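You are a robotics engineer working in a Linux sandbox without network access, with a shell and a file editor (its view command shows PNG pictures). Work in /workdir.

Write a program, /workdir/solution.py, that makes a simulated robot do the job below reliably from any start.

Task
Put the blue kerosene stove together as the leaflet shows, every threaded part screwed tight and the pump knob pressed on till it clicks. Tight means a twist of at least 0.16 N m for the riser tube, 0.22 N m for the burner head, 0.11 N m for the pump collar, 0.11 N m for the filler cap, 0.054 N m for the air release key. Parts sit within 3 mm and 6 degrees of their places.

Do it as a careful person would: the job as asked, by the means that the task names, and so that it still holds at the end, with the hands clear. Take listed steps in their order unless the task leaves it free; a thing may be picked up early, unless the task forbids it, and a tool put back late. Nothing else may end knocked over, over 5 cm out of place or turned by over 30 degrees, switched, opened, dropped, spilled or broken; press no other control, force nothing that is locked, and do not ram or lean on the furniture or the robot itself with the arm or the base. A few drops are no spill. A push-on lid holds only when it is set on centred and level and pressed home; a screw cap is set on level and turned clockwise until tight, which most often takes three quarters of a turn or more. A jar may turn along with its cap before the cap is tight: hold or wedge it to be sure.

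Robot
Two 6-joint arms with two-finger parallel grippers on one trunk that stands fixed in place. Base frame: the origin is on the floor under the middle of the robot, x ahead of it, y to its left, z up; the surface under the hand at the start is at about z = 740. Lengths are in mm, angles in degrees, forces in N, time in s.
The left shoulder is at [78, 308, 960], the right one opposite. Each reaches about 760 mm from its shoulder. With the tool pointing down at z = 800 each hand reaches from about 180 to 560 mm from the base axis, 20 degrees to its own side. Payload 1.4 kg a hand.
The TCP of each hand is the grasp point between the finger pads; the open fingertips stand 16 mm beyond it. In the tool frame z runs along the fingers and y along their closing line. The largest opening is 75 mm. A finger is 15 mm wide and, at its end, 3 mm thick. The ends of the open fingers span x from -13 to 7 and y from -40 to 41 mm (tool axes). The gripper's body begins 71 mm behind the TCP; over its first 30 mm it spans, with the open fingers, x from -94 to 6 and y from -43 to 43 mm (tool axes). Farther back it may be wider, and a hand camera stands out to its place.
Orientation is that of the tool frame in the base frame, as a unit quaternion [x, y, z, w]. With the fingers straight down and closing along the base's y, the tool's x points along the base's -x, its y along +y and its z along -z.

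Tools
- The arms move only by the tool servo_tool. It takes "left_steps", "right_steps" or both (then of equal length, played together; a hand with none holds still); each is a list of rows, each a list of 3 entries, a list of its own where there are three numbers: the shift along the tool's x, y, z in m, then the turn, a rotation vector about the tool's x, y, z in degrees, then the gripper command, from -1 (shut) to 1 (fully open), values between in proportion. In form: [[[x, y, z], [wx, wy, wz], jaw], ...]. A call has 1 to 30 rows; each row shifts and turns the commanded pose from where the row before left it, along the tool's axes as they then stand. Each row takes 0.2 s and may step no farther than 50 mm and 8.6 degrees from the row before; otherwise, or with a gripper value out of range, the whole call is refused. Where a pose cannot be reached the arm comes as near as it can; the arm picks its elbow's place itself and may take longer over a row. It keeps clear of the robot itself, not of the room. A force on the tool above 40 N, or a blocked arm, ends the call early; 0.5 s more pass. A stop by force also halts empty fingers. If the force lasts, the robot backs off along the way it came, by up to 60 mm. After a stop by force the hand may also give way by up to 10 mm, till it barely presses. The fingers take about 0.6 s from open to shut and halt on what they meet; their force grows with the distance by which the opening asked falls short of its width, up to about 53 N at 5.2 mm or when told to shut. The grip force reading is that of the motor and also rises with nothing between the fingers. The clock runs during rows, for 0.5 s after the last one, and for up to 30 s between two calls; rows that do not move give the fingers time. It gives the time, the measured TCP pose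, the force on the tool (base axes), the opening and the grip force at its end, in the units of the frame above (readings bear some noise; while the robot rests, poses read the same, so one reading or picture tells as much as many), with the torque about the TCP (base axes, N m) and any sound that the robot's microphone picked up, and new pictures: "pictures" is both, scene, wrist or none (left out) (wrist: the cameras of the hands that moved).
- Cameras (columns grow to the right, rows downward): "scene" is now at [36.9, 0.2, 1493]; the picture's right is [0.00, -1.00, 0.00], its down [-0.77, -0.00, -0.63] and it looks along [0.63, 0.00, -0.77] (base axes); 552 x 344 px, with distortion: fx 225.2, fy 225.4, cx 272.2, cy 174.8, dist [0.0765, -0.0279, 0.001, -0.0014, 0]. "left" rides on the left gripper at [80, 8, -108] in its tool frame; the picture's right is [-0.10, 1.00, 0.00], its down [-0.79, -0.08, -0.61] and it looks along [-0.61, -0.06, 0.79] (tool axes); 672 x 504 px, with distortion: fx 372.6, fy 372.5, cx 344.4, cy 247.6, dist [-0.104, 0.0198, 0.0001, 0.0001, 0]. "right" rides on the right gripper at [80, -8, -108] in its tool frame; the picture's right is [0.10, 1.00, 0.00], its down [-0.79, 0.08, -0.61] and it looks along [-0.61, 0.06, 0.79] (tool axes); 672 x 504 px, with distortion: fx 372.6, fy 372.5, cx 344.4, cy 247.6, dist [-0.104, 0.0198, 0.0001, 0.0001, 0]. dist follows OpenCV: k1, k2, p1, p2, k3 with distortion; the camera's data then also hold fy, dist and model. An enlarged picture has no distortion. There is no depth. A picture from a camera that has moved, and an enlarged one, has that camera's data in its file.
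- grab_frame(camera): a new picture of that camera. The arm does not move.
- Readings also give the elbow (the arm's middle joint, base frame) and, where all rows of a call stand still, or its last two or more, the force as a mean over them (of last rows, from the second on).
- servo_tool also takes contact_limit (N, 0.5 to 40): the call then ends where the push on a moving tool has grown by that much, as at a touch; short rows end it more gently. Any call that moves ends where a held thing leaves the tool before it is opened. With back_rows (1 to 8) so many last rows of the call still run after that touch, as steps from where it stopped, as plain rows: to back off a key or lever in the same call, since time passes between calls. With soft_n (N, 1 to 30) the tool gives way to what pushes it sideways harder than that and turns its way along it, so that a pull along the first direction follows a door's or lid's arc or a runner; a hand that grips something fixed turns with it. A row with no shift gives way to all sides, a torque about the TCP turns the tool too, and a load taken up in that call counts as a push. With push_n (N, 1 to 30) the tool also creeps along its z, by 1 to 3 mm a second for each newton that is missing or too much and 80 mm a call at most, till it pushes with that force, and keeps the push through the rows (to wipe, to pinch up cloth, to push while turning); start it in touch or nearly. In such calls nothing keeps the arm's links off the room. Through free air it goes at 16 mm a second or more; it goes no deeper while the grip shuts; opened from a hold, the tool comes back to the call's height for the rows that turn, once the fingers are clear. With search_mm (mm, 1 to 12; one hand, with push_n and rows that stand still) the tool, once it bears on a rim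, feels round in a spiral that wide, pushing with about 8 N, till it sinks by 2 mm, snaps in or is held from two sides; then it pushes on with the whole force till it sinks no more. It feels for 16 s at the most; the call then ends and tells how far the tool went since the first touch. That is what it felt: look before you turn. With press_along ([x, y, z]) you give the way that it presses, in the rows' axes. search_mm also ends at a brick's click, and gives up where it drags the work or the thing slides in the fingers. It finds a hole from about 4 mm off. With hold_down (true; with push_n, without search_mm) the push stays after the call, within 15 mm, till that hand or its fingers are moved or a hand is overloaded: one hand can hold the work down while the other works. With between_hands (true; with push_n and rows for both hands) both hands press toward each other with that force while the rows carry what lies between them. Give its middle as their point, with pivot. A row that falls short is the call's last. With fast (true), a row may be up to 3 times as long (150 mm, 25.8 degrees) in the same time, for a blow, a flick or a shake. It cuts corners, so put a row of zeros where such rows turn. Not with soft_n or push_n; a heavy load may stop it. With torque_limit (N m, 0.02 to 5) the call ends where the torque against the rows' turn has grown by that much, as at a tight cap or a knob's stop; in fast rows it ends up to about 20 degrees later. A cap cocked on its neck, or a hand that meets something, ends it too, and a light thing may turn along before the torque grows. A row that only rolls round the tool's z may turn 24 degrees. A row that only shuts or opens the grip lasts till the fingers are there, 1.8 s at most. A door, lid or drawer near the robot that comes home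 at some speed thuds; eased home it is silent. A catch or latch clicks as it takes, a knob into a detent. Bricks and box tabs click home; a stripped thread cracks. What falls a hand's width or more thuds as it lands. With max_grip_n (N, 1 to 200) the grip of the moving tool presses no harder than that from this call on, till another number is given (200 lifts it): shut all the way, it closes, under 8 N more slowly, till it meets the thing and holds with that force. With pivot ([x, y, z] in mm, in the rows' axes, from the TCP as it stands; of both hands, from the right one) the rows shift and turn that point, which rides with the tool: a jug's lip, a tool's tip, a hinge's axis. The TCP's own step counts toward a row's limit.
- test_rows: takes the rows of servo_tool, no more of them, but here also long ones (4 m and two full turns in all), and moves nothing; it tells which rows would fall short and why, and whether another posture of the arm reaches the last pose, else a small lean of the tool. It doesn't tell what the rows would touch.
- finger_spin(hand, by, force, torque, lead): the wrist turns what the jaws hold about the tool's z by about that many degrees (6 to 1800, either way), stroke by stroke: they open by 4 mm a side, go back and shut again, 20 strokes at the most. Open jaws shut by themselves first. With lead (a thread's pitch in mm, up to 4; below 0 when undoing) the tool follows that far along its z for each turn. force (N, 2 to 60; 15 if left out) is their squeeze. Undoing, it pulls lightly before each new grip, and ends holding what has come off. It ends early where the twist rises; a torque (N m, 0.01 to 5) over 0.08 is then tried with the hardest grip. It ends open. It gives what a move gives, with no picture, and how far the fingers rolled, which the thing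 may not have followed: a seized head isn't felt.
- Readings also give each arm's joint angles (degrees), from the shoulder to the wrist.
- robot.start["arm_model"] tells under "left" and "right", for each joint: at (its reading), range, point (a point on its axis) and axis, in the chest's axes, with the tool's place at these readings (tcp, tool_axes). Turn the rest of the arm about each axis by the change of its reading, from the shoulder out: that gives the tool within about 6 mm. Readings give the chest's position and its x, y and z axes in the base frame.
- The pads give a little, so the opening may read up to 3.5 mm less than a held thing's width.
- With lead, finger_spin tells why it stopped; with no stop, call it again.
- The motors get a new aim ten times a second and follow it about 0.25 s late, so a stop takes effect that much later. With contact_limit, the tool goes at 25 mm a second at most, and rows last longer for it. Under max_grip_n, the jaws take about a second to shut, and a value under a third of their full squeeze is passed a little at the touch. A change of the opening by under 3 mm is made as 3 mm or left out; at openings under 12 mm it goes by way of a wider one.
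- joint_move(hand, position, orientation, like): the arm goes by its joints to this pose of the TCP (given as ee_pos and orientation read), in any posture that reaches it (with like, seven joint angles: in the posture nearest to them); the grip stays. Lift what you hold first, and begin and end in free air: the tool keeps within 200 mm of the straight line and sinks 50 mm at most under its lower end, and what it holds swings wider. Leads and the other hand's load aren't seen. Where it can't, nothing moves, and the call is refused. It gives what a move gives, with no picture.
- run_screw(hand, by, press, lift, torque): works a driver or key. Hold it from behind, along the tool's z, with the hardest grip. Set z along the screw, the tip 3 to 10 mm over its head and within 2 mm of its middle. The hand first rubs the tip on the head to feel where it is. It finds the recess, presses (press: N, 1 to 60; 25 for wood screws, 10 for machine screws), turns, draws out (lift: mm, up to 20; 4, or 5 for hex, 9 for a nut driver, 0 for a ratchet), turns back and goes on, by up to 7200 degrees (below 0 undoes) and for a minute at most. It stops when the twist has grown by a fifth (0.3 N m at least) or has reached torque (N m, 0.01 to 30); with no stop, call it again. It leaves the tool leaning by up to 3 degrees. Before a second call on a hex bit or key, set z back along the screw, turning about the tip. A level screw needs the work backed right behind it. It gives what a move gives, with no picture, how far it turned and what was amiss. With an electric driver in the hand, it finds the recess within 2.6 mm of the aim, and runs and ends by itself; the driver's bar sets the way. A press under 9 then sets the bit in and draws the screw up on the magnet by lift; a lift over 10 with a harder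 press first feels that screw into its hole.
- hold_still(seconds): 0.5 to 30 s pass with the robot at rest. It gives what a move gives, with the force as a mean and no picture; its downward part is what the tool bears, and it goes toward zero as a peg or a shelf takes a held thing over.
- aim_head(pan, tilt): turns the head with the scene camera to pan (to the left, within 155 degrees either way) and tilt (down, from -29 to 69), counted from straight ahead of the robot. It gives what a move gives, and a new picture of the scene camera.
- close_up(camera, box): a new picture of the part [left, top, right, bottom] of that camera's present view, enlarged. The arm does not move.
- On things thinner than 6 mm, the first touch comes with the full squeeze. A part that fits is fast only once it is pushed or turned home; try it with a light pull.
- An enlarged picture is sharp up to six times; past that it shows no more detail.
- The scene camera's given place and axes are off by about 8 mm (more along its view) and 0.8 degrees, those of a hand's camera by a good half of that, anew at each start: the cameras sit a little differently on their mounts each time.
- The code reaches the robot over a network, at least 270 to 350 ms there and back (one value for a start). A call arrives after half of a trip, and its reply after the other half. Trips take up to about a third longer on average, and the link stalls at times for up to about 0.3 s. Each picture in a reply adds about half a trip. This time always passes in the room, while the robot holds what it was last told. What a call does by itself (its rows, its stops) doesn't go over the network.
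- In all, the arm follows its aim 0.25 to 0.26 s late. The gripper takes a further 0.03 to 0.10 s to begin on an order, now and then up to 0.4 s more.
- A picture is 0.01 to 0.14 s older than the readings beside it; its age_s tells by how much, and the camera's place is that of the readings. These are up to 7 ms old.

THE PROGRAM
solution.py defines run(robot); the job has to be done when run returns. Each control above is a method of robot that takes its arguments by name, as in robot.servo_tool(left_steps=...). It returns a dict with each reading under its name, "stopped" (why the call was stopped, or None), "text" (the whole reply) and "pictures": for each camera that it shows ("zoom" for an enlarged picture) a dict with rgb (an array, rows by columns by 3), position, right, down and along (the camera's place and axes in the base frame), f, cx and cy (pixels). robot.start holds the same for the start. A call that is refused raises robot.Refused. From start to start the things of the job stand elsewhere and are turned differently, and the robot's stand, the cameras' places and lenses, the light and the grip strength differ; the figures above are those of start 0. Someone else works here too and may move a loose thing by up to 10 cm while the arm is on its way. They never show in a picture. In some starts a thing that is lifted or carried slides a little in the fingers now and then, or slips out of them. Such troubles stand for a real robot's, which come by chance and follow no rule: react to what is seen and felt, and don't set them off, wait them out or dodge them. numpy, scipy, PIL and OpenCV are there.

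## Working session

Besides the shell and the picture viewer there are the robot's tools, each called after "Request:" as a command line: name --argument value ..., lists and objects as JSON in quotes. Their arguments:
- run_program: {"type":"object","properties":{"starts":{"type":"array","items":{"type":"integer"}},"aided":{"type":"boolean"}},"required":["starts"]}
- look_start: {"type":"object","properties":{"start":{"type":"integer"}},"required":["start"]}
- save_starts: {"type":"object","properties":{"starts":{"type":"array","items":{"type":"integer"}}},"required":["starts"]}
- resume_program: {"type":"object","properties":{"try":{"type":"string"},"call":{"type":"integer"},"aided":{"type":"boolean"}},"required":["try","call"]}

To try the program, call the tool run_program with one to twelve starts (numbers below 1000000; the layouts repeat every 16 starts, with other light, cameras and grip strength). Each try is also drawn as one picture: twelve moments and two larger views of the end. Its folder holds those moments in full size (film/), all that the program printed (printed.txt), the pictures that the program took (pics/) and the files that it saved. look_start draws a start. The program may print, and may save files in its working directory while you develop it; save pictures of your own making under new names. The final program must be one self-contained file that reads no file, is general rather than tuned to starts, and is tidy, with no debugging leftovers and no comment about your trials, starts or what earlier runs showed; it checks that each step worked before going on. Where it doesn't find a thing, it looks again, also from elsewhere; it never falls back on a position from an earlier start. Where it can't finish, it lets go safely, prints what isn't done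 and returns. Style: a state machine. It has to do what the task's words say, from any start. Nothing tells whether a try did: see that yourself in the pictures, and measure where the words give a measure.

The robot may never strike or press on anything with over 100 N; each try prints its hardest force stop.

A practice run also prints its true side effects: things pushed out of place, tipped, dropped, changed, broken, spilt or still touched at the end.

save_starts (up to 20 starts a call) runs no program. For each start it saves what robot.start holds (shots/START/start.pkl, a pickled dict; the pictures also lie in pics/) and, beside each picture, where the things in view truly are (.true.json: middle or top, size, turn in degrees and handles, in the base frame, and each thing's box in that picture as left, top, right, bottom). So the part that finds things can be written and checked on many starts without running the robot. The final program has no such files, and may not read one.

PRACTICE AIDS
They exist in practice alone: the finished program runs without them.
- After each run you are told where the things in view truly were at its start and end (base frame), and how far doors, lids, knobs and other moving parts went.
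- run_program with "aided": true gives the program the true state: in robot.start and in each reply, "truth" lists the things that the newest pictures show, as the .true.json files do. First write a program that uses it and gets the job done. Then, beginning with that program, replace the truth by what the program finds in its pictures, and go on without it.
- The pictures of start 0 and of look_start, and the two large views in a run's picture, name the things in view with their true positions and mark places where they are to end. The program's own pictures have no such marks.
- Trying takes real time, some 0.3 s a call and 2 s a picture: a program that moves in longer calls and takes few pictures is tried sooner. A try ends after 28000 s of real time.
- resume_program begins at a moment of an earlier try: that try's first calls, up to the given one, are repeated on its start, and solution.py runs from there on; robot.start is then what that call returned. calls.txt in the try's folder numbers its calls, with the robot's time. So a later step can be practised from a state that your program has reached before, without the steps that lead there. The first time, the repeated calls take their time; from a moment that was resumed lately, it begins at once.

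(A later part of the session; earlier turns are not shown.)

View /workdir/m591a.png

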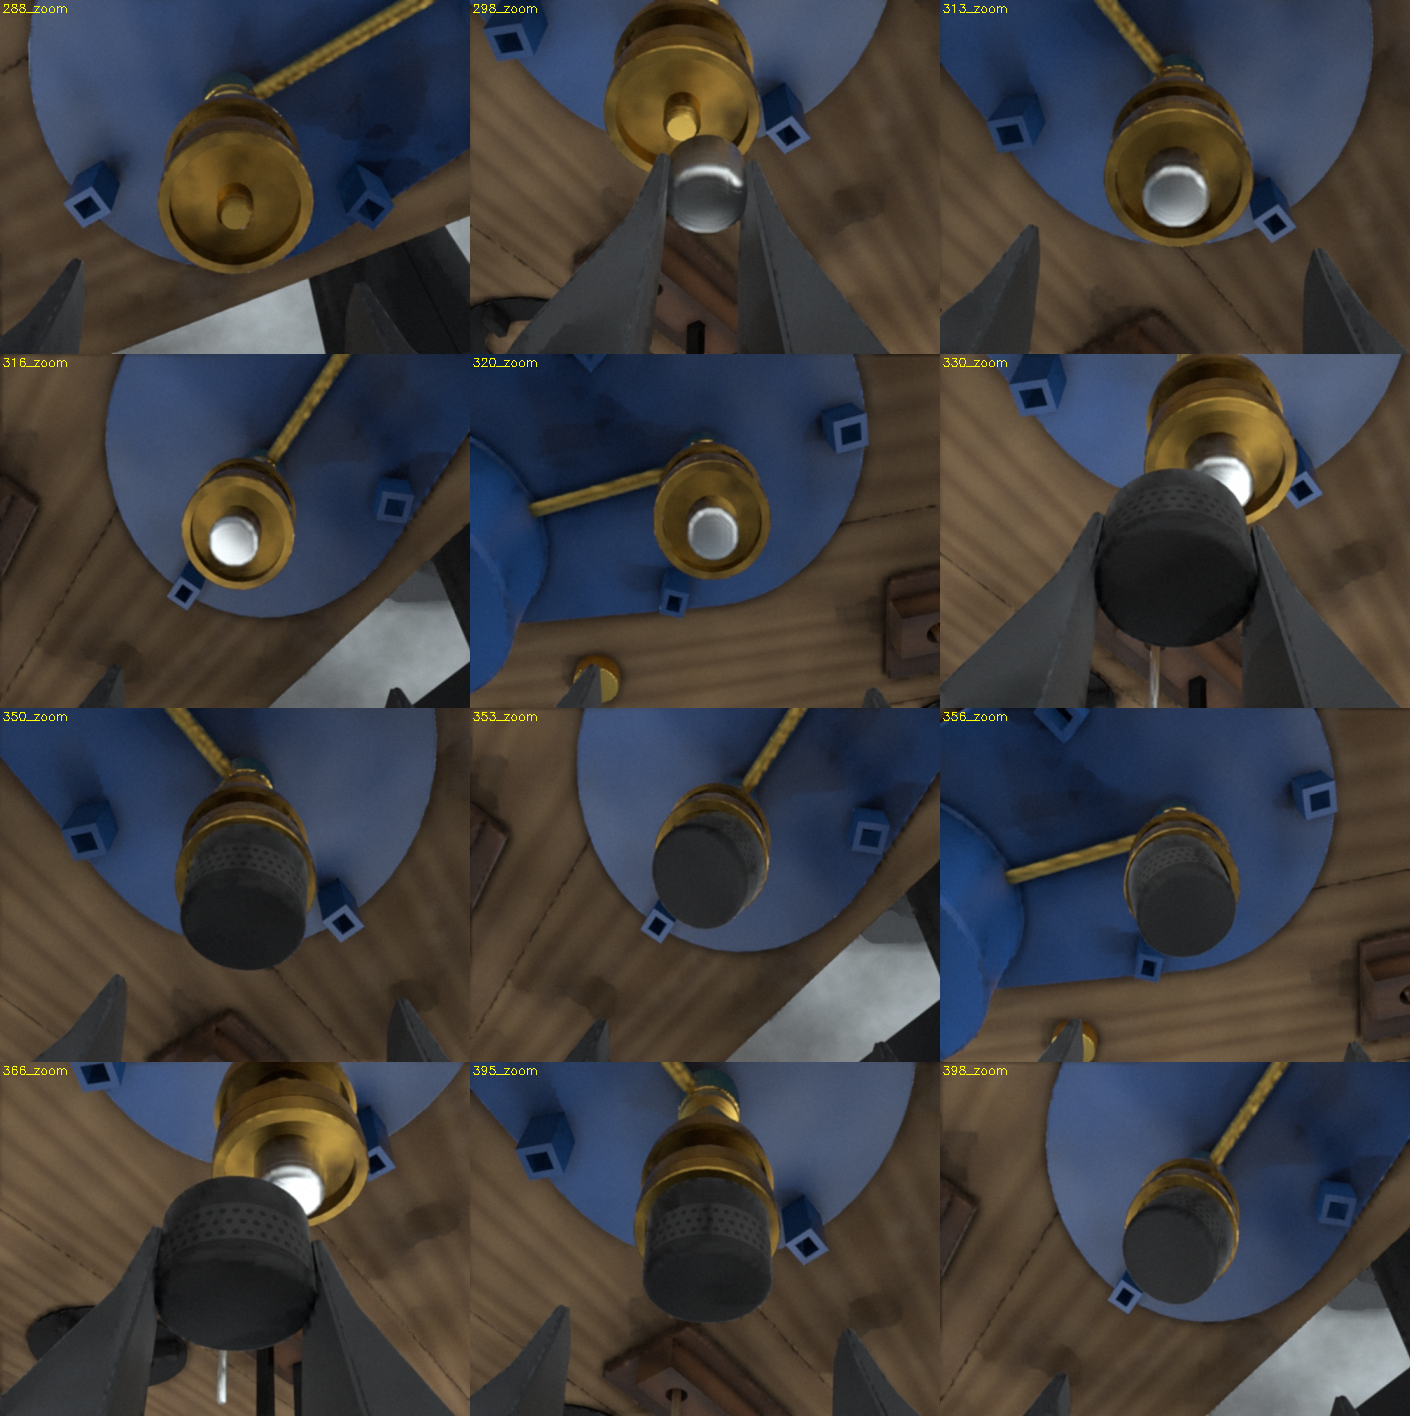

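```bash
cd /workdir && cat src/i_plans.py
```

```text
from h_hand import *


# ---------------------------------------------------------------------------
# Choosing grasps, free spots and the tank's way
# ---------------------------------------------------------------------------

PITCHES = (0, 10, 20, 28, 35, 42, 47, 51)
TURNING_PITCHES = range(-36, 49, 12)
HOVER, EASY_REACH, FAR_REACH = 18.0, 455.0, 560.0
NO_POSTS = np.zeros((0, 4))


class Grasp:
    """A way to hold a thing: local is the tool's pose in the thing's frame, grip the upright part's in the tool's."""

    def __init__(self, hand, thing, hold, width, pitch, room=26):
        self.hand, self.thing, self.width, self.pitch = hand, thing, width, pitch
        self.local, self.rest = hold @ pose(rotation=tool_axes(0, pitch)) @ pose(-PINCH), thing.kind.rest
        self.grip = inverse(self.local) @ self.rest
        self.carrier, self.origin = thing.carrier, thing.local
        self.jaw = min(width + room, OPEN)
        self.back = 38.0 if thing.kind is LEG else max(50.0, thing.kind.height - hold[2, 3] + 32)

    @property
    def tool(self):
        return self.thing.frame @ self.local

    def before(self, distance):
        return self.tool @ pose(-distance * UP)

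    @property
    def lifted(self):
        return shifted(self.tool, (37 if self.carrier.kind is RACK else 42) * UP) if self.carrier else self.before(self.back)


def grasps(hand, thing, pitches=PITCHES, without=None, slack=1):
    """The ways in which the hand can take the thing from where it rests, the most natural first.

    A leg shows best, and swings least, when it is held across its arm.
    """
    posts, found = hand.bench.posts([thing, without]), []
    posts = posts[posts[:, 2] > thing.place[2] + 0.5]
    for (hold, width), pitch in product(thing.kind.holds, pitches):
        for room in (26, 12):
            grasp = Grasp(hand, thing, hold, width, pitch, room)
            stops = (grasp.tool, grasp.before(grasp.back / 2), grasp.before(grasp.back), grasp.lifted)
            if not all(hand.reaches(tool, slack) for tool in stops):
                break
            gap = min(hand.gap(tool, hand.outline(grasp.jaw), posts) for tool in stops)
            if gap > 3:
                joints = hand.joints_for(grasp.tool)
                cost = abs(pitch) + 0.15 * abs(joints[5]) + 3 * (max(14 - gap, 0) + 26 - room)
                cost += 20 * sum(norm(twist_between(miss, grasp.tool)) < 35 for miss in thing.misses)
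                cost += 3 * max(joints[2] - FOLDED_ELBOW, 0)
                found.append((cost + 60 * (thing.kind is LEG and width < 10), grasp))
                break
    return [grasp for _, grasp in sorted(found, key=lambda pair: pair[0])]


def nearest_first(hands, point):
    return sorted(hands, key=lambda hand: norm(point - hand.base))


class Seat:
    """A part's place in the tank's frame.

    The part meets its mate entry above there and is free of everything at clear; from drop it falls home by itself.
    It goes in best when tipped by tip, set down short by run_up with the force landing, and shoved with about push.
    A peg goes into its mate, others go over theirs.
    A threaded part takes about turns degrees, with a squeeze at which the fingers slip once it is tight.
    """

    def __init__(self, kind, local, entry, tip, run_up, peg=False, turns=0, squeeze=0.0, clear=0.0, drop=4.5,
                 landing=2.5, push=2.5):
        self.kind, self.local, self.entry, self.tip, self.run_up, self.peg = kind, local, entry, tip, run_up, peg
        self.turns, self.squeeze, self.threaded = turns, squeeze, turns > 0
        self.clear, self.drop, self.landing, self.push = max(clear, entry), drop, landing, push
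        self.yaws = (0,) if kind is LEG else range(0, 360, 90 if kind is RING else 15)
        self.pitches = (0,) if self.threaded else PITCHES if kind in (LEG, RING, PLUNGER) else PITCHES[:2]


def placings(hand, frame, yaws, grip, width, heights, without, slack=1):
    """Poses of a held part at frame, turned by one of yaws, that the hand can bring it to from heights above."""
    posts, outline, found = hand.bench.posts(without), hand.outline(width + 10), []
    for yaw in yaws:
        goal = frame @ flat_pose((0, 0, 0), yaw)
        tools = [shifted(goal, height * UP) @ inverse(grip) for height in heights]
        if all(hand.reaches(tool, slack) for tool in tools):
            gap = hand.gap(tools[0], outline, posts)
            if gap > -1:
                found.append((goal, hand.joints_for(tools[0])[5], gap))
    return found


def stroke_range(options, room):
    """Of the placings of a threaded part that leave this much room, the longest run of neighbouring rolls."""
    runs = []
    for option in sorted((option for option in options if option[2] > room), key=lambda option: option[1]):
        if not runs or option[1] - runs[-1][-1][1] > 24:
            runs.append([])
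        runs[-1].append(option)
    return max(runs, key=len, default=[])


def seatings(hand, part, seat, grip, width, slack=1):
    """Poses in which the hand can bring a part to its seat with slack degrees left in its joints, the best first."""
    frame = hand.bench.tank.frame @ seat.local
    options = placings(hand, frame, seat.yaws, grip, width, (0 if seat.threaded else 4, seat.entry - 3), [part], slack)
    across = np.cross(UP, toward(heading(hand.base - frame[:3, 3])))

    def hovers(goal):
        tools = [nudged(goal, np.r_[0, 0, seat.clear + HOVER, tip * across]) @ inverse(grip) for tip in (0, seat.tip)]
        return any(hand.reaches(tool, slack) for tool in tools)
    if seat.threaded:
        run = [goal for goal, _, _ in stroke_range(options, 3 + min(slack, 1))]
        return run if len(run) > max(part.kind.period, 75) / 15 and hovers(run[len(run) // 2]) else []
    options.sort(key=lambda option: 0.1 * abs(option[1]) - min(option[2], 12))
    return [goal for goal, _, gap in options if hovers(goal) and (gap > 4 + min(slack, 2) or seat.kind is not LEG)]


def is_firm(grasp):
    """The key can be carried by the ends of its wing, but not turned so."""
    return grasp.thing.kind is not KEY or grasp.width < 10


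def is_handy(hand, part, without=None):
    """Whether the part stands upright where the hand can take it firmly from straight above."""
    return not part.kind.angle and any(map(is_firm, grasps(hand, part, (0,), without)))


def grasp_for_seat(hands, part, seat, slacks=(4, 1)):
    """A grasp in which a hand can take an upright part straight to its seat, or None."""
    for hand, slack in product(nearest_first(hands, part.place), slacks) if part.kind is seat.kind else ():
        useless = set()
        for grasp in filter(is_firm, grasps(hand, part, seat.pitches, slack=min(slack, 1))):
            sort = (grasp.pitch, round(yaw_of(grasp.local)) if part.kind is LEG else 0)
            if sort not in useless and seatings(hand, part, seat, grasp.grip, grasp.width, slack):
                return grasp
            useless.add(sort)


def free_spots(taker, part, keep_off=NO_POSTS, reach=EASY_REACH):
    """Places on the table where the taker could pick the part up, the best first."""
    posts, found = np.vstack([taker.bench.posts([part]), keep_off]), []
    size = min(part.kind.reach, 40) if part.kind.angle else part.kind.radius
    right, left = taker.bench.sides
    for x, y in product(range(245, 600, 15), range(-600, 600, 15)):
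        spot = vec(x, y, TABLE)
        distance = norm((spot - taker.base)[:2])
        on_table = x - size > 225 and right + 50 < y - size and y + size < left - 50
        if on_table and 250 < distance < reach and gap_between(np.r_[spot, 0][None], TRUNK) > 150:
            gap = gap_between(np.r_[spot, size][None], posts)
            if gap > 30:
                found.append((0.1 * norm(spot - part.place) - min(gap, 75) + 0.5 * max(distance - EASY_REACH, 0), spot))
    return [spot for _, spot in sorted(found, key=lambda pair: pair[0])]


def landings(grasp, spot, attitude):
    """The poses in which the part can be set down at a spot, in this attitude but at any yaw; the best first.

    A part that lies is best laid across the arm's way, where the hand can lean toward either of its ends.
    """
    hand, outward = grasp.hand, unit((spot - grasp.hand.base) * (1, 1, 0))
    options = placings(hand, pose(spot), range(0, 360, 20), grasp.grip @ inverse(attitude), grasp.width + 10, (0, 40),
                       [grasp.thing])
    axis = attitude[:3, 2] / max(norm(attitude[:2, 2]), 0.25)
    options.sort(key=lambda option: abs(option[1]) + 300 * (outward @ option[0][:3, :3] @ axis) ** 2)
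    posts = hand.bench.posts([grasp.thing])

    def has_room(frame):
        footprint = posts_at(grasp.thing.kind.upright, frame)
        footprint[:, 2] = TABLE
        return footprint[:, 0].min() > 228 and gap_between(footprint, posts) > 18
    return [goal @ attitude for goal, _, gap in options if gap > 6 and has_room(goal @ attitude)]


def turnings(hand, part, without=None):
    """The grasps of a toppled part, each with an attitude from which it falls into a more upright way of resting."""
    kind, options = part.kind, []
    halfway = [way.angle for way in kind.upright.ways if 0 < way.angle < kind.angle]
    steady = 17 if halfway and kind.angle > 120 else max(17, kind.angle - 73)
    for grasp in grasps(hand, part, TURNING_PITCHES, without) if kind.angle and kind.upright not in LONG_KINDS else ():
        for pitch in range(-48, 61, 6):
            attitude = kind.upright.grounded(tool_axes(0, pitch) @ grasp.grip[:3, :3])
            tool = shifted(attitude, TABLE * UP) @ inverse(grasp.grip)
            lean = lean_of(attitude)
            costs = [angle + abs(lean - angle) for angle in halfway if -10 < lean - angle < 0.3 * (kind.angle - angle)]
            costs += [lean] * (lean < steady)
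            if costs and hand.gap(tool, hand.outline(OPEN), NO_POSTS) > 7:
                options.append((min(costs) + 0.1 * (abs(grasp.pitch) + abs(pitch)), grasp, attitude))
    return options


def turning_plan(hands, part, keep_off):
    """A grasp and a pose on the table that bring a toppled part nearer to standing upright, or None."""
    options = sorted((option for hand in hands for option in turnings(hand, part)), key=lambda option: option[0])
    spots = {hand: free_spots(hand, part, keep_off)[:40:5] for hand in hands if options}
    for _, grasp, attitude in options[:12]:
        for spot in spots[grasp.hand]:
            for goal in landings(grasp, spot, attitude)[:1]:
                return grasp, goal


def relays(hands, part, spots):
    """Grasps, each with a pose on the table, that bring the part as it rests to one of the spots."""
    for hand, pitch in product(nearest_first(hands, part.place), PITCHES):
        within = [spot for spot in spots if 240 + 3 * pitch < norm((spot - hand.base)[:2]) < 465 + 4.2 * pitch]
        for spot, grasp in product(within[:24:3], grasps(hand, part, (pitch,))[:2] if within else ()):
            for goal in landings(grasp, spot, grasp.rest)[:2 if part.kind.angle else 1]:
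                yield grasp, goal


def relay_plan(hands, part, taker, keep_off):
    """A relay after which the taker can pick the part up from above or turn it over; failing that, a step on the way."""
    tried = []
    for grasp, goal in islice(relays(hands, part, free_spots(taker, part, keep_off)), 16 if part.kind.angle else None):
        landed = Thing(part.kind, goal @ inverse(part.kind.rest))
        if turnings(taker, landed, part) if part.kind.angle else is_handy(taker, landed, part):
            return grasp, goal
        tried.append((grasp, goal))
    if tried and part.kind.angle:
        return tried[0]
    for grasp, goal in relays(hands, part, [] if grasps(taker, part) else free_spots(taker, part, keep_off, FAR_REACH)):
        if grasps(taker, Thing(part.kind, goal @ inverse(part.kind.rest)), without=part):
            return grasp, goal


def pitch_of(grip):
    """How far the hand leans from the axis of the part that it holds."""
    return heading(-grip[[2, 0], 2])


def swing(grip, hold, pitch):
    """The grips that a long part goes through as the hand swings round a hold of it to this pitch."""
    angle = pitch - pitch_of(grip)
    slide = PINCH - apply(nudged(grip, vec(0, 0, 0, 0, angle, 0), PINCH), hold)
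    return [nudged(grip, part * np.r_[slide, 0, angle, 0], PINCH) for part in np.linspace(0, 1, int(abs(angle) / 5) + 2)]


def raising(grasp, seat):
    """For a long part that is taken by its head: a pose to stand it in, and the swing to a grip fit for its seat."""
    hand, part = grasp.hand, grasp.thing
    heads = [hold[:3, 3] for hold, width in seat.kind.holds
             if width == grasp.width and norm(apply(grasp.grip, hold[:3, 3]) - PINCH) < 14]
    swings = (swing(grasp.grip, heads[0], pitch) for pitch in PITCHES if heads)
    for grips in islice((grips for grips in swings if seatings(hand, part, seat, grips[-1], grasp.width)), 2):
        for spot in free_spots(hand, Thing(seat.kind, part.frame))[:120:6]:
            for goal in landings(grasp, spot, np.eye(4)):
                if all(hand.reaches(goal @ inverse(grip), 2) for grip in grips):
                    return grasp, goal, grips


def hangs_well(grasp, seat):
    """Whether a long part can go to its seat as it hangs in the fingers."""
    return -12 < pitch_of(grasp.grip) < 60 and seatings(grasp.hand, grasp.thing, seat, grasp.grip, grasp.width, -3)


def raising_plan(hands, part, seat):
    ways = (grasp for hand in nearest_first(hands, part.place) for grasp in grasps(hand, part, TURNING_PITCHES))
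    return next(filter(None, (raising(grasp, seat) for grasp in ways)), None)


def laying_plan(hands, part, seat):
    """For a long part that cannot be raised from where it lies: a grasp, and a pose on the table from which it can."""
    for hand in nearest_first(hands, part.place):
        ways = grasps(hand, part, TURNING_PITCHES)[:12:3]
        trials = [Grasp(hand, part, *hold, pitch) for hold in part.kind.holds[:2] for pitch in (-24, 24) if ways]
        good = [trial for trial in trials if raising(trial, seat)]
        for grasp, spot in product(ways, free_spots(hand, part)[:120:8]):
            for goal in landings(grasp, spot, grasp.rest):
                landed = Thing(part.kind, goal @ inverse(part.kind.rest))
                if any(np.allclose(way.local, trial.local)
                       for trial in good for way in grasps(hand, landed, [trial.pitch], part, 5)):
                    return grasp, goal


def strokes(hand, part, way, length, hooks):
    """Tool poses for strokes of the shut fingers along way, one for each hook (fingertip, axes) that is free and in reach."""
    posts, outline = hand.bench.posts([part]), hand.outline(0)
    for tip, axes in hooks:
        above = part.place[2] + part.kind.height + 20 - tip[2]
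        stroke = [pose(tip + shift, axes) @ pose(-15.5 * UP) for shift in (above * UP, 0, length / 2 * way, length * way)]
        if all(hand.reaches(tool) for tool in stroke) and all(hand.gap(tool, outline, posts) > -3 for tool in stroke):
            yield stroke


def rake_plan(hand, part):
    """A stroke that draws a far part nearer, from behind it or on its top; or None."""
    outward, top = unit((part.place - hand.base) * (1, 1, 0)), part.place + max(part.kind.height - 10, 4) * UP
    ways = product(np.arange(part.kind.radius + 12, -5, -2), (40, 50, 56, 62, 66, 69), (0, 90, -90))
    hooks = ((top + beyond * outward, tool_axes(heading(outward), pitch, roll)) for beyond, pitch, roll in ways)
    return next(strokes(hand, part, -outward, 90, hooks), None)


def nudge_plan(hand, part):
    """A stroke that pushes a hemmed-in part out toward the open table, or None."""
    posts, footprint = hand.bench.posts([part]), part.posts
    posts, footprint[:, 2] = posts[posts[:, 2] > part.place[2] + 0.5], part.place[2]

    def room(way, distance):
        return gap_between(footprint + np.r_[distance * way, 0], posts)
    ways = [way for way in map(toward, range(0, 360, 20))
            if part.place[0] + 100 * way[0] > 240 and min(room(way, distance) for distance in (10, 25, 40)) > -3]
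    leanings = [tool_axes(yaw, pitch, roll) for pitch in (0, 20, 35) for yaw in range(0, 360, 30) for roll in (0, 90, -90)]
    for way in sorted(ways, key=lambda way: -room(way, 55)):
        tip = part.place + 5 * UP - (max(footprint[:, 3] - (footprint[:, :3] - part.place) @ way) + 11) * way
        for stroke in strokes(hand, part, way, 60, ((tip, axes) for axes in leanings)):
            return stroke


WORK_PLACES = [(322, 40, -90), (324, 28, -90), (324, 50, -90), (326, 38, -98), (332, 16, -96), (347, 18, -80)]
BASE_POSTS = TANK.posts[:4]


def drawback(place, hand, seat):
    """What speaks against a work place: that the hand could not bring a leg to this seat there, or only just."""
    bench, tank, cost = hand.bench, hand.bench.tank, 8 * WORK_PLACES.index(place)
    bench.tank = Thing(TANK, standing(place))
    for slack, penalty in ((5, 100), (1, 200)):
        cost += penalty * (not any(grasp_for_seat([hand], part, seat, [slack]) for part in bench.load_of(bench.rack)))
    bench.tank = tank
    return cost


class Haul:
    """A way for the tank to a work place, bowed to the side by bow."""

    def __init__(self, start, place, bow):
        self.start, self.place, self.bow = start @ pose(TANK.middle), place, bow
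        self.twist = twist_between(self.start, standing(place) @ pose(TANK.middle))
        self.length = norm(self.twist[:3]) + abs(bow) + 2 * abs(self.twist[5])
        self.frames = [self.at(part) for part in np.linspace(0, 1, 9)]
        self.swept = np.vstack([np.c_[apply(frame, BASE_POSTS[:, :3]), BASE_POSTS[:, 3]] for frame in self.frames])
        self.grips, self.righting, self.widths = {}, {}, {}

    def at(self, part):
        aside = vec(0, self.bow * math.sin(math.pi * part), 0)
        return shifted(nudged(self.start, self.twist * part), aside) @ pose(-TANK.middle)

    def gap_to(self, thing):
        return gap_between(np.c_[self.swept[:, :2], np.full(len(self.swept), TABLE), self.swept[:, 3]], thing.posts)

    def choose_grip(self, hand, holds, pitches, posts, righting):
        """The most upright grip that the hand can keep all the way; righting, it ends upright."""
        outline = hand.outline(45)
        for pitch in pitches:
            for hold in holds:
                local = hold @ pose(rotation=tool_axes(0, pitch)) @ pose(-PINCH)
                self.grips[hand], self.righting[hand] = local, pitch * righting
                tools = [self.tool(hand, local, part) for part in np.linspace(0, 1, 9)]
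                tools.append(tools[0] @ pose(-45 * UP))
                if all(hand.reaches(tool, 2) and hand.gap(tool, outline, posts) > 16 for tool in tools):
                    return True
        return False

    def tool(self, hand, grip, part):
        return self.at(part) @ grip @ nudged(np.eye(4), vec(0, 0, 0, 0, part * self.righting[hand], 0), PINCH)


def haul_plan(bench, left, right, drawbacks):
    """The way to a work place that disturbs the least, with the loose parts that stand in it, or None.

    The left hand holds a leg's socket, a little askew if the rack is too near; the right one holds the pump's barrel.
    """
    posts = np.vstack([TRUNK] + [thing.posts for thing in (bench.rack, *bench.load_of(bench.rack))])
    options = []
    for place, cost in drawbacks.items():
        for bow in (0, 18, 36, -18, -36, -70, -105):
            haul = Haul(bench.tank.frame, place, bow)
            room = haul.gap_to(bench.rack)
            in_way = [part for part in bench.loose if haul.gap_to(part) < 20]
            bother = cost + 30 * len(in_way) + 0.1 * abs(bow) + 3 * max(32 - room, 0)
            options += [(bother + 12 * skew, haul, in_way, skew) for skew in (0, 8, 16) if room > 12]
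    natural = heading(apply(bench.tank.frame, BARREL) - right.base) - yaw_of(bench.tank.frame)
    barrel = [flat_pose(BARREL - 7 * UP, natural + yaw) for yaw in (0, -15, 15)]
    for _, haul, in_way, skew in sorted(options, key=lambda option: option[0]):
        socket = [SOCKETS[1] @ flat_pose(-12 * UP, 270 + skew)]
        if (haul.choose_grip(left, socket, (0, 15, 25, 35, 45, 55), posts, True)
                and haul.choose_grip(right, barrel, (35, 45, 55, 60, 65, 69), posts, False)):
            haul.widths = {left: 16.7 + 0.15 * skew, right: 22}
            return haul, in_way
```

```bash
cd /workdir && cat src/j_skills.py | sed -n 1,260p; ls runs/041_start591; ls *.py
```

```text
from i_plans import *


# ---------------------------------------------------------------------------
# Taking, putting down and hauling
# ---------------------------------------------------------------------------

def sight_rack(bench, view):
    return bench.sight(bench.rack, [view], 6) or bench.find_rack([view]) and bench.sight(bench.rack, [view])


def sight_before_grasp(grasp):
    """Go before the part and look at it; False if it is so unlike what was thought that the grasp must be chosen anew."""
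    hand, part, planned = grasp.hand, grasp.thing, grasp.tool
    bench, kind = hand.bench, part.kind
    hand.travel(grasp.before(grasp.back), grasp.jaw)
    view = hand.look()
    if part.carrier is bench.rack:
        found = sight_rack(bench, view)
    else:
        bench.tell_apart(view, part)
        found = part in bench.refresh(view, part)
        if found and part.kind.period and part.kind.upright in (RING, KEY, PLUNGER):
            part.set(aligned(view, part, bench.bodies([part])))
        found = bench.sight(part, [view], least=0.5 if found else 0.85)
    if not found:
        if part.carrier is None:
            part.lose()
        raise Trouble(f'the {part.kind.name} is not where it was')
    change = twist_between(planned, grasp.tool)
    DEV.say('before', hand.side, part.kind.name, grasp.pitch, hand.joints[5], change)  # dev
    return part.kind is kind and norm(change[:3]) < 20 and norm(change[3:]) < 15 and hand.reaches(grasp.tool, -2)


def has_hold(hand, width):
    return max(width - 4.5, 2) < hand.width < width + 2.5


def check_hold(hand, width):
    if not has_hold(hand, width):
        raise Trouble(f'the fingers stand at {hand.width} mm instead of {width}')


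def raise_grip(hand, grasp):
    """Grip a little higher; fingertips that reach down to the ring's plate hold it less firmly than its lug alone."""
    higher = apply(hand.frame, PINCH) + 2.5 * UP
    hand.let_go(grasp.jaw)
    hand.point_wrist(hand.fine_joints(PINCH, higher))
    hand.shut()
    DEV.say('raised', hand.width, apply(hand.frame, PINCH) - higher)  # dev


def take(grasp, error=np.eye(4), lift=True):
    """Close in on a part and grip it; error carries the grasp from where it is believed to where it is tried."""
    hand, part, goal = grasp.hand, grasp.thing, error @ grasp.tool
    rise = grasp.lifted[:3, 3] - grasp.tool[:3, 3]
    hand.follow(hand.line(goal @ pose((14 - grasp.back) * UP), 8))
    sunk = TABLE - apply(goal, hand.outline(grasp.jaw)[:, :3])[:, 2].min()
    hand.place_at(shifted(goal, (sunk + 4.5) * (sunk > -2) * UP), PINCH, 2.0, 10)
    if sunk > -2:
        hand.press(hand.line(shifted(goal, max(sunk - 0.5, 0) * UP), 2.5), 0)
    hand.shut()
    DEV.say('shut', hand.width, hand.miss(goal, PINCH), DEV.truth(part.kind.name, apply(inverse(hand.bench.tank.frame), part.place)[:2]))  # dev
    for _ in range(2):
        if part.kind is RING and hand.width > grasp.width + 1:
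            raise_grip(hand, grasp)
    if not has_hold(hand, grasp.width):
        part.misses.append(goal)
        part.doubt()
        raise Trouble(f'the fingers have missed the {part.kind.name}')
    slip = twist_between(pose(PINCH), inverse(hand.frame) @ goal @ pose(PINCH)) * vec(1, 0, 1, 0, 1, 0)
    part.kind, part.local, part.carrier, part.fallen = part.kind.upright, nudged(grasp.grip, slip, PINCH), hand, False
    if lift:
        hand.go(shifted(hand.frame, rise), step=12)
        check_hold(hand, grasp.width)
        DEV.hook('taken', grasp)  # dev


def lower_onto(hand, frame):
    """Bring the held part to this pose on the table, and press it down lightly."""
    above, near, below = (shifted(frame, height * UP) @ inverse(hand.held.local) for height in (35, 8, -2))
    hand.travel(above)
    hand.press(hand.line(near, 12) + hand.line(below, 4, start=near), 1.0)
    DEV.say('lowered', hand.held.place - frame[:3, 3])  # dev
    if hand.held.place[2] > frame[2, 3] + 45:
        raise Trouble(f'the {hand.held.kind.name} does not get down to the table')


def put_down(grasp, frame):
    hand, part = grasp.hand, grasp.thing
    lower_onto(hand, frame)
    part.lay(part.frame)
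    hand.let_go(grasp.width + 20)
    hand.withdraw(grasp.back - 5)
    DEV.say('put', part.kind.name, round(lean_of(frame)), part.place, DEV.truth(part.kind.name, apply(inverse(hand.bench.tank.frame), part.place)[:2]))  # dev


def set_aside(grasp):
    """Put a held part down wherever there is room, a long one flat if it can be; it is to be looked at again."""
    part = grasp.thing
    attitudes = [way.rest for way in part.kind.ways[::-1]] if part.kind in LONG_KINDS else [grasp.rest]
    for attitude, spot in product(attitudes, free_spots(grasp.hand, part)[:60:3]):
        for goal in landings(grasp, spot, attitude)[:1]:
            put_down(grasp, goal)
            part.fallen = True
            return
    raise Trouble(f'there is no room for the {part.kind.name}')


def stand_up(grasp, frame, grips):
    """Stand a long part on the table, and swing the hand up over it while the fingers hold it only loosely.

    Its foot may slide away as the hand swings, so a look has to tell how it hangs at the end.
    """
    hand, part = grasp.hand, grasp.thing
    lower_onto(hand, frame)
    hand.shut(max_grip_n=4)
    hand.bear([hand.joints_for(frame @ inverse(grip)) for grip in grips], -3.5 * UP, PINCH)
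    hand.shut(max_grip_n=200)
    check_hold(hand, grasp.width)
    part.local = grasp.grip = shifted(grips[-1], (inverse(hand.frame) @ frame - grips[-1])[2, 3] * UP)
    DEV.say('stood', twist_between(grips[-1], inverse(hand.frame) @ frame), hand.reply[hand.side + '_wrist_force'], DEV.truth(part.kind.name, apply(inverse(hand.bench.tank.frame), part.place)[:2]))  # dev
    hand.go(shifted(hand.frame, 35 * UP), step=12)
    if not hand.inspect([hand.look()], grasp.grip):
        raise Trouble(f'the {part.kind.name} does not show in the fingers')
    grasp.grip = part.local


def rake(hand, stroke):
    hand.travel(stroke[0], 0)
    hand.go(stroke[1], step=6)
    hand.follow(hand.line(stroke[-1], 6, start=stroke[1]))
    hand.go(shifted(hand.frame, 40 * UP), 30)


def play_together(orders_of, jaw=None):
    counts = np.max([hand.row_counts(orders) for hand, orders in orders_of.items()], 0)
    return play_rows({hand: hand.rows(orders, jaw, counts) for hand, orders in orders_of.items()})


def grip_tank(bench, haul):
    list(haul.grips)[1].park()
    for hand, local in haul.grips.items():
        hand.travel(bench.tank.frame @ local @ pose(-45 * UP), 45)
        tank = hand.locate_tank([hand.look()])
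        if norm(bench.tank.place - haul.at(0)[:3, 3]) > 15:
            raise Trouble('the tank is not where it was')
        hand.place_at(tank @ local, PINCH, 2.5, 12)
    play_together({hand: [hand.order] * 2 for hand in haul.grips}, 0)
    DEV.say('tank grips', [hand.width for hand in haul.grips])  # dev
    for hand, width in haul.widths.items():
        check_hold(hand, width)


def drag_tank(bench, haul):
    """Slide the tank along its way with both hands, each pulling as hard as it must to keep up.

    The right hand, high up on the drum, lifts as it pulls, so that the tank does not tip.
    """
    grips = {hand: inverse(haul.at(0)) @ hand.frame for hand in haul.grips}
    forces = {hand: vec(0, 0, 1 if hand.sign > 0 else 5) for hand in grips}

    def tool(hand, part):
        return shifted(haul.tool(hand, grips[hand], part), 2 * UP)
    done = 0.0
    for step in range(24):
        misses = {hand: hand.miss(tool(hand, done), PINCH) for hand in grips}
        worst = max(norm(miss) for miss in misses.values())
        if min(hand.width for hand in grips) < 8 or done == 1 and (worst < 8 or step > 16):
            break
        ahead = min(1, done + np.clip(60 - 2 * worst, 0, min(48, 12 + 12 * step)) / haul.length)
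        orders = {}
        for hand, force in forces.items():
            force += 0.7 * hand.force_for(misses[hand])
            force[:2] *= min(1, (8 if hand.sign > 0 else 12) / (norm(force[:2]) + 1e-9))
            force[2] = np.clip(force[2], -2 if hand.sign > 0 else 0.8 * norm(force[:2]), 14)
            path = [hand.joints_for(tool(hand, part)) for part in np.linspace(done, ahead, 5)[1:]]
            orders[hand] = [joints + hand.sag + hand.load_for(joints, force) for joints in path]
        going = play_together(orders)
        DEV.say('drag', float(ahead), list(forces.values()), list(misses.values()), DEV.truth('tank'))  # dev
        if not going:
            break
        done = ahead
    play_together({hand: np.linspace(hand.order, hand.joints_for(shifted(hand.frame, -2 * UP)) + hand.sag, 5)[1:]
                   for hand in grips})
    held = [hand.frame @ inverse(haul.tool(hand, grip, done)) @ haul.at(done) for hand, grip in grips.items() if hand.width > 8]
    bench.tank.loosen(10, 4, held[0] if held else None)


def release_tank(left, right):
    play_together({hand: [hand.joints + hand.sag] * 3 for hand in (left, right)}, 50)
    left.withdraw(60)
    left.park()
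    right.withdraw(60)
calls.txt
film
film.png
pics
printed.txt
solution.py
an1.py
an2.py
an3.py
an4.py
an5.py
bias.py
body.py
body2.py
build.py
calls.py
col1.py
dd.py
dd2.py
dd3.py
devlog.py
devtap.py
dropdraw.py
dropfuzz.py
dv.py
dv2.py
ed.py
ent.py
exp.py
exp2.py
far.py
fin.py
final_039.py
final_041.py
fit2.py
fit_finger.py
fit_part.py
fit_tank.py
fixA.py
fixB.py
fixC.py
fixD.py
fixE.py
fixF.py
fixG.py
fuzz.py
ih.py
ih2.py
ih3.py
ih4.py
ih5.py
ih6.py
inh.py
j0.py
jl.py
kn.py
kv.py
kv2.py
kv3.py
leg3.py
leg4.py
lib0.py
mock.py
mont.py
mover.py
ov.py
pa.py
planfuzz.py
rackfuzz.py
rackfuzz2.py
ral.py
reach.py
refit.py
replay.py
rg.py
ringend.py
rod.py
rollf.py
rollg.py
rollh.py
rp.py
shv.py
sl2.py
slips.py
solution.py
t1.py
t13.py
t2.py
t550.py
t_a.py
t_arr.py
t_insp.py
t_swing.py
t_tone.py
tankmv.py
th.py
tl.py
tone1.py
tone2.py
tp.py
tr.py
trk.py
ts1.py
tw.py
tw2.py
unused.py
why.py
xp1.py
xp2.py
xp3.py
xp4.py
xp5.py
xp6.py
xp7.py
xp_haul.py
yawt.py
yawt2.py
```

```bash
cd /workdir && cat build.py && cat xp7.py && cat xp6.py | head -80 && cat devlog.py | head -150
```

```text
"python3 build.py [final] : src/*.py -> solution.py"
import sys,glob,re
final='final' in sys.argv
out=[] if final else ["import sys; sys.path.insert(0,'/workdir')\n"]
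for f in sorted(glob.glob('/workdir/src/*.py')):
    L=[l for l in open(f) if not re.match(r'from [a-z]_\w+ import \*',l) and not(final and l.rstrip().endswith('# dev'))]
    out.append(''.join(L).strip('\n')+'\n\n\n')
if len(sys.argv)>1 and not final: out.append(open(sys.argv[1]).read())
s=re.sub(r'\n{4,}','\n\n\n',''.join(out)).rstrip()+'\n'
s=re.sub(r'\n\n\n(    def |    @)',r'\n\n\1',s)
open('/workdir/solution.py','w').write(s); compile(s,'solution.py','exec'); print(s.count('\n'),'lines')
import devlog
devlog.Log.limit=1500
import traceback, devlog, os
def run(robot):
    devlog.Log.limit=3000; robot=DEV.begin(robot); job=Job(robot); R=np.random.default_rng(DEV.start)
    job.seats=list(SEATS[9:11]); job.reviewed=True
    init=Fitting.__init__
    def shifted_init(s,grasp,seat,engaged=None,turned=0.0):
        init(s,grasp,seat,engaged,turned)
        if seat.kind is KEY and engaged is None:
            d=float(R.uniform(s.sweep[0]+5,s.sweep[1]-5)); DEV.say('PHASE',d,s.sweep)
            s.goal=s.goal@flat_pose(0*UP,-d); s.sweep=(s.sweep[0]-d,s.sweep[1]-d); s.choose_tip()
    Fitting.__init__=shifted_init
    try:
        job.run()
        for k,err in enumerate((7,-7,16,0)):
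            DEV.say('RETAKE',err)
            part=job.fitting.part; job.fitted.remove(part); job.seats.append(job.fitting.seat); job.fitting.secure=False
            job.stage=job.check; job.setbacks=0
            seen=seen_on_stove(job.bench,part,stove_views(job.fitting.hand,part))
            part.local=(part.local if seen is None else seen)@flat_pose(0*UP,err)
            def once():
                job.stage=job.check; state=job.take_again()
                if k==3:
                    DEV.say('OLD STROKE'); job.fitting.stroke(0,62); job.fitting.stroke(0,62); job.fitting.secure=True; return job.release
                return state
            job.stage=once; job.run()
            if job.seats: break
        job.finish()
    except devlog.Cut: DEV.say('CUT')
    except Exception: DEV.say(traceback.format_exc())
import pickle, os, cv2, time
import re
KNOWN=re.compile(r'(text|time_s|(left|right)(_ee_pos|_orientation|_wrist_|_grip_|_joint angles|_elbow|_mean force| joints allow)|chest |head pan|truth|arm_model|pictures|real|taken|hardest press|stops so far|[0-9.]+ times;)')
class Cut(BaseException): pass
class Log:
    say=None; limit=1200
    """wraps robot; appends (name,args,reply without rgb) to log.pkl; own copies of the pictures in p/"""
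    def __init__(s,robot):
        s._r=robot; s.start=robot.start; s.Refused=robot.Refused; s._f=open('log.pkl','ab'); s._n=0; s.calls=0; s.last=dict(robot.start)
        os.makedirs('p',exist_ok=True); s._rec('start',{},robot.start)
    def _rec(s,name,k,r):
        d={a:b for a,b in r.items() if a!='pictures'}; d['pictures']={}
        for c,p in (r.get('pictures') or {}).items():
            s._n+=1; p['n']=s._n
            p['file']=os.path.abspath(f'p/{s._n:03d}_{k.get("camera",c)[0]}{"z" if c=="zoom" else ""}.png')
            cv2.imwrite(p['file'],p['rgb'][:,:,::-1],[cv2.IMWRITE_PNG_COMPRESSION,1])
            d['pictures'][c]={a:b for a,b in p.items() if a!='rgb'}
        d['call']=s.calls
        pickle.dump((name,k,d),s._f); s._f.flush()
    def note(s,tag,**k):
        pickle.dump(('note:'+tag,k,{'call':s.calls}),s._f); s._f.flush()
    def __getattr__(s,name):
        f=getattr(s._r,name)
        def g(**k):
            s.calls+=1
            if s.last.get('time_s',0)>s.limit or s.calls>1500: raise Cut()
            t=time.time(); r=f(**k); r['real']=time.time()-t; s._rec(name,k,r); s.last.update({a:b for a,b in r.items() if a in('time_s','truth')})
            odd={a:b for a,b in r.items() if not KNOWN.match(a) and b is not None}
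            if odd and s.say: s.say('REPLY',name,odd)
            return r
        return g
def rundir(run):
    import glob
    return glob.glob(f'/workdir/runs/{int(run):03d}_*')[0]
def load(run):
    import glob, json
    d=rundir(run); out=[]
    with open(d+'/log.pkl','rb') as f:
        while True:
            try: e=pickle.load(f)
            except EOFError: break
            for c,p in e[2].get('pictures',{}).items():
                if 'file' not in p:
                    for j in glob.glob(f'{d}/pics/*_{c}.json'):
                        m=json.load(open(j))
                        if m['position']==list(p['position']) and m['cx']==p['cx'] and m['cy']==p['cy']: p['file']=j[:-4]+'png'
            out.append(e)
    return out
def rgb(p):
    if 'rgb' not in p: p['rgb']=cv2.imread(p['file'])[:,:,::-1].copy()
    return p
```

```bash
cd /workdir && cat src/g_bench.py && cat src/f_belief.py && grep -n "OUTER_CAP\|INNER_CAP" src/*.py
```

```text
from f_belief import *


# ---------------------------------------------------------------------------
# The things on the table
# ---------------------------------------------------------------------------

FIRM_KINDS = (RISER, CUP, HEAD, FILLER_CAP, COLLAR)
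HEAD_AIMS = ((0, 56), (-25, 50), (25, 50), (0, 66), (0, 42))
TRUNK = np.array([(0, y, 1500, 148) for y in (-50, 0, 50)], float)
TILES = [vec(x, y, TABLE + 20) for y in (-290, 340) for x in (380, 650)]


class Trouble(Exception):
    """A step did not work out."""


def zoomed(robot, camera, lens, at, magnify):
    half = vec(lens.width, lens.height) / magnify / 2
    middle = np.clip(lens.project(at), half, vec(lens.width, lens.height) - half)
    box = [int(round(edge)) for edge in np.r_[middle - half, middle + half]]
    return View(robot.close_up(camera=camera, box=box)['pictures']['zoom'], lens.table_tone)


def table_sides(view):
    """How far the table's top reaches to the right and to the left, by its colour."""
    across = np.arange(-640, 641, 8)
    points = [[(x, y, TABLE) for x in range(380, 760, 12)] for y in across]
    bare = sample(view.likeness[WOOD], view.project(points)).mean(1) > 0.25
    return max(across[~bare & (across < -450)], default=-640), min(across[~bare & (across > 450)], default=640)


class Tank(Thing):
    """The tank's place (x, y, yaw) is among the unknowns of the belief."""

    def __init__(self, belief, frame):
        super().__init__(TANK, frame)
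        self.belief = belief
        self.loosen(15, 4, frame)

    def loosen(self, shift, turning, frame=None):
        frame = self.frame if frame is None else frame
        self.unknowns = self.belief.add([*frame[:2, 3], yaw_of(frame)], [shift, shift, turning])

    @property
    def frame(self):
        return standing(self.belief.values[self.unknowns])


class Bench:
    """The things on the table, as far as they are known."""

    def __init__(self, robot):
        self.robot, self.belief = robot, Belief()
        self.tank = self.rack = None
        self.parts = [Thing(kind, np.eye(4), known=False) for kind in LOOSE_KINDS]
        self.scene_error, self.sides = np.zeros(3), None

    @property
    def things(self):
        return [thing for thing in (self.tank, self.rack, *self.parts) if thing and thing.known]

    @property
    def loose(self):
        return [part for part in self.parts if part.known and part.carrier is None]

    @property
    def missing(self):
        return [part for part in self.parts if not part.known]

    def load_of(self, carrier):
        return [part for part in self.parts if part.carrier is carrier]

    def posts(self, without=()):
        return np.vstack([TRUNK] + [thing.posts for thing in self.things if thing not in without])

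    def bodies(self, without=()):
        return [(thing.kind.shapes, thing.frame) for thing in self.things if thing not in without]

    def overview(self, aim):
        view = View(self.robot.aim_head(pan=aim[0], tilt=aim[1])['pictures']['scene'])
        view.frame = shifted(view.told, -self.scene_error)
        DEV.view(view, self)  # dev
        return view

    def tile(self, wide, middle, across=720):
        magnify = wide.width * norm(middle - wide.eye) / (wide.focal[0] * across)
        view = zoomed(self.robot, 'scene', wide, middle, min(magnify, 6))
        view.frame = shifted(view.told, -self.scene_error)
        DEV.view(view, self)  # dev
        return view

    def find_tank(self, wide):
        for match in Search(wide, []).candidates([TANK])[:1]:
            view = self.tile(wide, match.middle, 520)
            fit = fit_body([view], TANK.shapes, match.frame, [10, 10, 0.1, 0.01, 0.01, 4], 18, TABLE)
            if match.quality > 0.3 and fit.support > 0.45:
                self.tank = Tank(self.belief, fit.frame)
        return bool(self.tank)

    def find_rack(self, views):
        """Look for the rack with what stands in it."""
        rack, load = self.rack, self.load_of(self.rack) if self.rack else []
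        kind = loaded_rack([part.local for part in load if part.kind is LEG] if rack else RACK_LEGS)
        searches = [Search(view, view.gripper + self.bodies([rack, *load, *self.loose])) for view in views]
        matches = ranked(match for search in searches for match in search.candidates([kind], rack and rack.place, 220))
        if not matches or matches[0].quality < GOOD_MATCH:
            return False
        if not rack:
            self.rack = Thing(RACK, matches[0].frame)
            self.parts += [Thing(LEG, local, self.rack) for local in RACK_LEGS] + [Thing(PLUNGER, RACK_PLUNGER, self.rack)]
        self.rack.set(matches[0].frame)
        return True

    def survey(self, aim, parts):
        """Search the whole table for these parts with the head's camera, and for the tank and the rack if need be."""
        wide = self.overview(aim)
        self.sides = self.sides or table_sides(wide)
        if self.tank or self.find_tank(wide):
            views = [self.tile(wide, middle) for middle in TILES]
            if not self.rack:
                self.find_rack(views)
            self.discover(views, parts)

    def discover(self, views, parts):
        """Search views from one place for these parts, wherever they may be."""
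        searches = [Search(view, view.gripper + self.bodies(self.loose), any(part.fallen for part in parts)) for view in views]
        self.adopt([(part, distinct(match for search in searches for match in search.candidates(part.ways)))
                    for part in parts], views[0].eye)

    def adopt(self, offers, eye):
        """Give the parts the best of the matches on offer; returns those that have got one."""
        others = [(part.middle, part.kind.radius) for part in self.loose if part not in dict(offers)]
        chosen = share_out(offers, eye, others)[1]
        DEV.say('adopt', [(p.kind.name[-6:], m[0].kind.angle if m else 0, round(float(m[0].quality), 2) if m else 0, round(norm(chosen[p].place - p.place)) if p in chosen else None) for p, m in offers])  # dev
        for part, match in chosen.items():
            part.set(match.frame, match.kind)
        return list(chosen)

    def realign(self, before):
        """Carry the head camera's findings along with the tank, which it had seen at before."""
        error = before[:3, 3] - self.tank.place
        self.scene_error += error
        for thing in (self.rack, *self.loose):
            thing.set(shifted(thing.frame, -error))

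    def refresh(self, view, wanted=None):
        """Bring the places of the loose parts in a hand's view up to date; returns those that it shows."""
        on_tank = bool(wanted) and (wanted.fallen or wanted.place[2] > TABLE + 1)
        search, offers = Search(view, view.gripper + self.bodies(self.loose), on_tank), []
        for part in self.loose:
            shows = search.shows(part) and norm(part.place - view.eye) < 480
            if shows or part is wanted:
                matches = [search.closest(part.kind, part.place, 22, yaw_of(part.frame))]
                if matches[0].quality < 0.75:
                    matches += [Match(match.kind, match.frame, match.quality - 0.05)
                                for match in search.candidates(part.ways, part.place)]
                offers.append((part, distinct(matches)))
        return self.adopt(offers, view.eye)

    def tell_apart(self, view, part):
        """The filler cap and the pump collar look alike from afar; swap the two if this is the other one."""
        twin = next((other for other in self.load_of(None) if {other.kind, part.kind} == {FILLER_CAP, COLLAR}), None)
        if twin:
            search = Search(view, view.gripper + self.bodies(self.loose), part.place[2] > TABLE + 1)
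            collar, cap = (search.closest(kind, part.place, 8).quality for kind in (COLLAR, FILLER_CAP))
            DEV.say('twins', part.kind.name, collar, cap)  # dev
            if max(collar, cap) > GOOD_MATCH and (collar < cap - 0.2 if part.kind is COLLAR else collar > cap - 0.03):
                part.kind, twin.kind = twin.kind, part.kind

    def recognise(self, view, part):
        """Tell from close by in which way a part that has fallen rests."""
        search, others = Search(view, view.gripper + self.bodies(self.loose), True), self.bodies([part])
        matches = [search.closest(way, part.place, 0.6 * way.reach) for way in part.ways]
        if part.kind.upright is PLUNGER:
            matches[-1].set(aligned(view, matches[-1], others))
        else:
            matches += [search.closest(match.kind, match.place, 6, yaw_of(match.frame) + 180)
                        for match in matches if match.kind.period == 360]
        fits = {match: fit_body([view], match.kind.shapes, match.frame, [3, 3, 1, 2, 2, 5], 3, TABLE, others)
                for match in matches if match.quality > ranked(matches)[0].quality - 0.25}
        best = max(fits, key=lambda match: match.quality + 0.0012 * fits[match].evidence + 0.01 * (not match.kind.angle))
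        DEV.say('recognise', part.kind.name, best.kind.angle, [(m.kind.angle, round(yaw_of(m.frame)), m.quality, f.clarity, round(f.evidence)) for m, f in fits.items()], DEV.truth(part.kind.name, apply(inverse(self.tank.frame), part.place)[:2]))  # dev
        part.set(standing([*best.place[:2], yaw_of(fits[best].frame)], part.place[2]), best.kind)

    def sight(self, thing, views, shift=4.0, turning=5.0, least=0.5):
        """Fit a thing that stands still in views from one place, and learn from it about the arm."""
        view, middle, floor = views[0], pose(thing.kind.middle), thing.place[2]
        frozen, camera = view.frame, view.place
        load = [part for part in self.load_of(thing) if part.kind in ((LEG,) if thing is self.rack else FIRM_KINDS)]
        shapes = thing.kind.shapes + [Moved(shape, part.local) for part in load for shape in part.kind.shapes]
        unknowns = thing.unknowns if thing is self.tank else self.belief.add(
            [*thing.place[:2], yaw_of(thing.frame)], [50, 50, 20 if thing.kind.period else 0.01])

        def predict(values):
            return frozen @ inverse(camera(values)) @ standing(values[unknowns], floor) @ middle
        index = np.r_[view.unknowns, unknowns]
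        guess = predict(self.belief.values)
        if thing is self.tank:
            doubt = self.belief.doubt(predict, index)
            reach = max(2.5 * math.sqrt(np.trace(doubt[:3, :3])), 5)
        else:
            doubt = self.belief.doubt(predict, view.unknowns)
            doubt += np.diag(vec(shift, shift, 0, 0, 0, turning * bool(thing.kind.period)) ** 2)
            reach = 1.5 * shift
        others = self.bodies([thing, *load])
        fit = fit_body(views, shapes, guess @ inverse(middle), 4 * doubt, reach, TABLE, others, guess[:3, 3])
        if fit.support < 0.8 and thing in (self.tank, self.rack):
            bolder = fit_body(views, shapes, guess @ inverse(middle), 36 * doubt, 3 * reach, TABLE, others, guess[:3, 3])
            fit = bolder if bolder.support > fit.support + 0.1 else fit
        DEV.say('sight', thing.kind.name, round(reach, 1), twist_between(guess, fit.frame @ middle), round(fit.support, 2), fit.count)  # dev
        if fit.support > least:
            self.belief.observe(predict, index, fit.frame @ middle, fit.information)
            if thing is not self.tank:
                thing.set(standing(self.belief.values[unknowns], floor))
            return fit

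    def sight_tank(self, views):
        """Fit the tank, searching the first view for it if it is not where it was."""
        fit = self.sight(self.tank, views)
        if not fit:
            matches = Search(views[0], views[0].gripper).candidates([TANK], self.tank.place, 300)
            if matches and matches[0].quality > 0.45:
                self.tank.loosen(10, 4, matches[0].frame)
                fit = self.sight(self.tank, views)
        return fit
from e_arm import *


# ---------------------------------------------------------------------------
# What is known of the arms' and cameras' errors and of the tank's place
# ---------------------------------------------------------------------------

UNMODELLED = np.diag(vec(0.45, 0.45, 0.45, 0.14, 0.14, 0.14) ** 2)


class Belief:
    """Least-squares estimate of all unknowns from the sightings so far."""

    def __init__(self):
        self.values, self.priors, self.spreads = np.zeros(0), np.zeros(0), np.zeros(0)
        self.covariance = np.zeros((0, 0))
        self.sightings = []

    def add(self, priors, spreads):
        """New unknowns; returns their indices."""
        index = np.arange(len(priors)) + len(self.values)
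        self.values, self.priors = np.r_[self.values, priors], np.r_[self.priors, priors]
        self.spreads = np.r_[self.spreads, spreads]
        self.covariance = block_diag(self.covariance, np.diag(np.square(spreads)))
        return index

    def slopes(self, predict, index):
        here = predict(self.values)
        steps = np.eye(len(self.values))[index] * 1e-3
        return np.array([twist_between(here, predict(self.values + step)) for step in steps]).T / 1e-3

    def doubt(self, predict, index):
        slopes = self.slopes(predict, index)
        return slopes @ self.covariance[np.ix_(index, index)] @ slopes.T + UNMODELLED

    def observe(self, predict, index, seen, information):
        """Take in that the pose predict(values) was seen at seen."""
        weight = np.linalg.inv(np.linalg.inv(information + 1e-6 * np.eye(6)) + UNMODELLED)
        self.sightings.append([predict, index, seen, weight, self.slopes(predict, index)])
        for _ in range(3):
            normal = np.diag(self.spreads ** -2.0)
            pull = normal @ (self.priors - self.values)
            for predict, index, seen, weight, slopes in self.sightings:
                miss = twist_between(predict(self.values), seen)
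                trust = slopes.T @ weight / (1 + miss @ weight @ miss / 40)
                normal[np.ix_(index, index)] += trust @ slopes
                pull[index] += trust @ miss
            self.covariance = np.linalg.inv(normal)
            self.values = self.values + self.covariance @ pull
            for sighting in self.sightings[-8:]:
                sighting[4] = self.slopes(*sighting[:2])
src/c_models.py:124:INNER_CAP = Kind('inner burner cap', [
src/c_models.py:127:OUTER_CAP = Kind('outer burner cap', [
src/c_models.py:171:LOOSE_KINDS = (HEAD, CUP, RISER, FILLER_CAP, COLLAR, KEY, INNER_CAP, OUTER_CAP, KNOB, RING)
src/k_fitting.py:403:        room = 9 if part.kind is INNER_CAP else 14
src/l_job.py:11:         Seat(INNER_CAP, pose(111.5 * UP), 12.3, 6, 4.5),
src/l_job.py:12:         Seat(OUTER_CAP, pose(111.5 * UP), 6.8, 6, 4.5, peg=True, clear=18),
```

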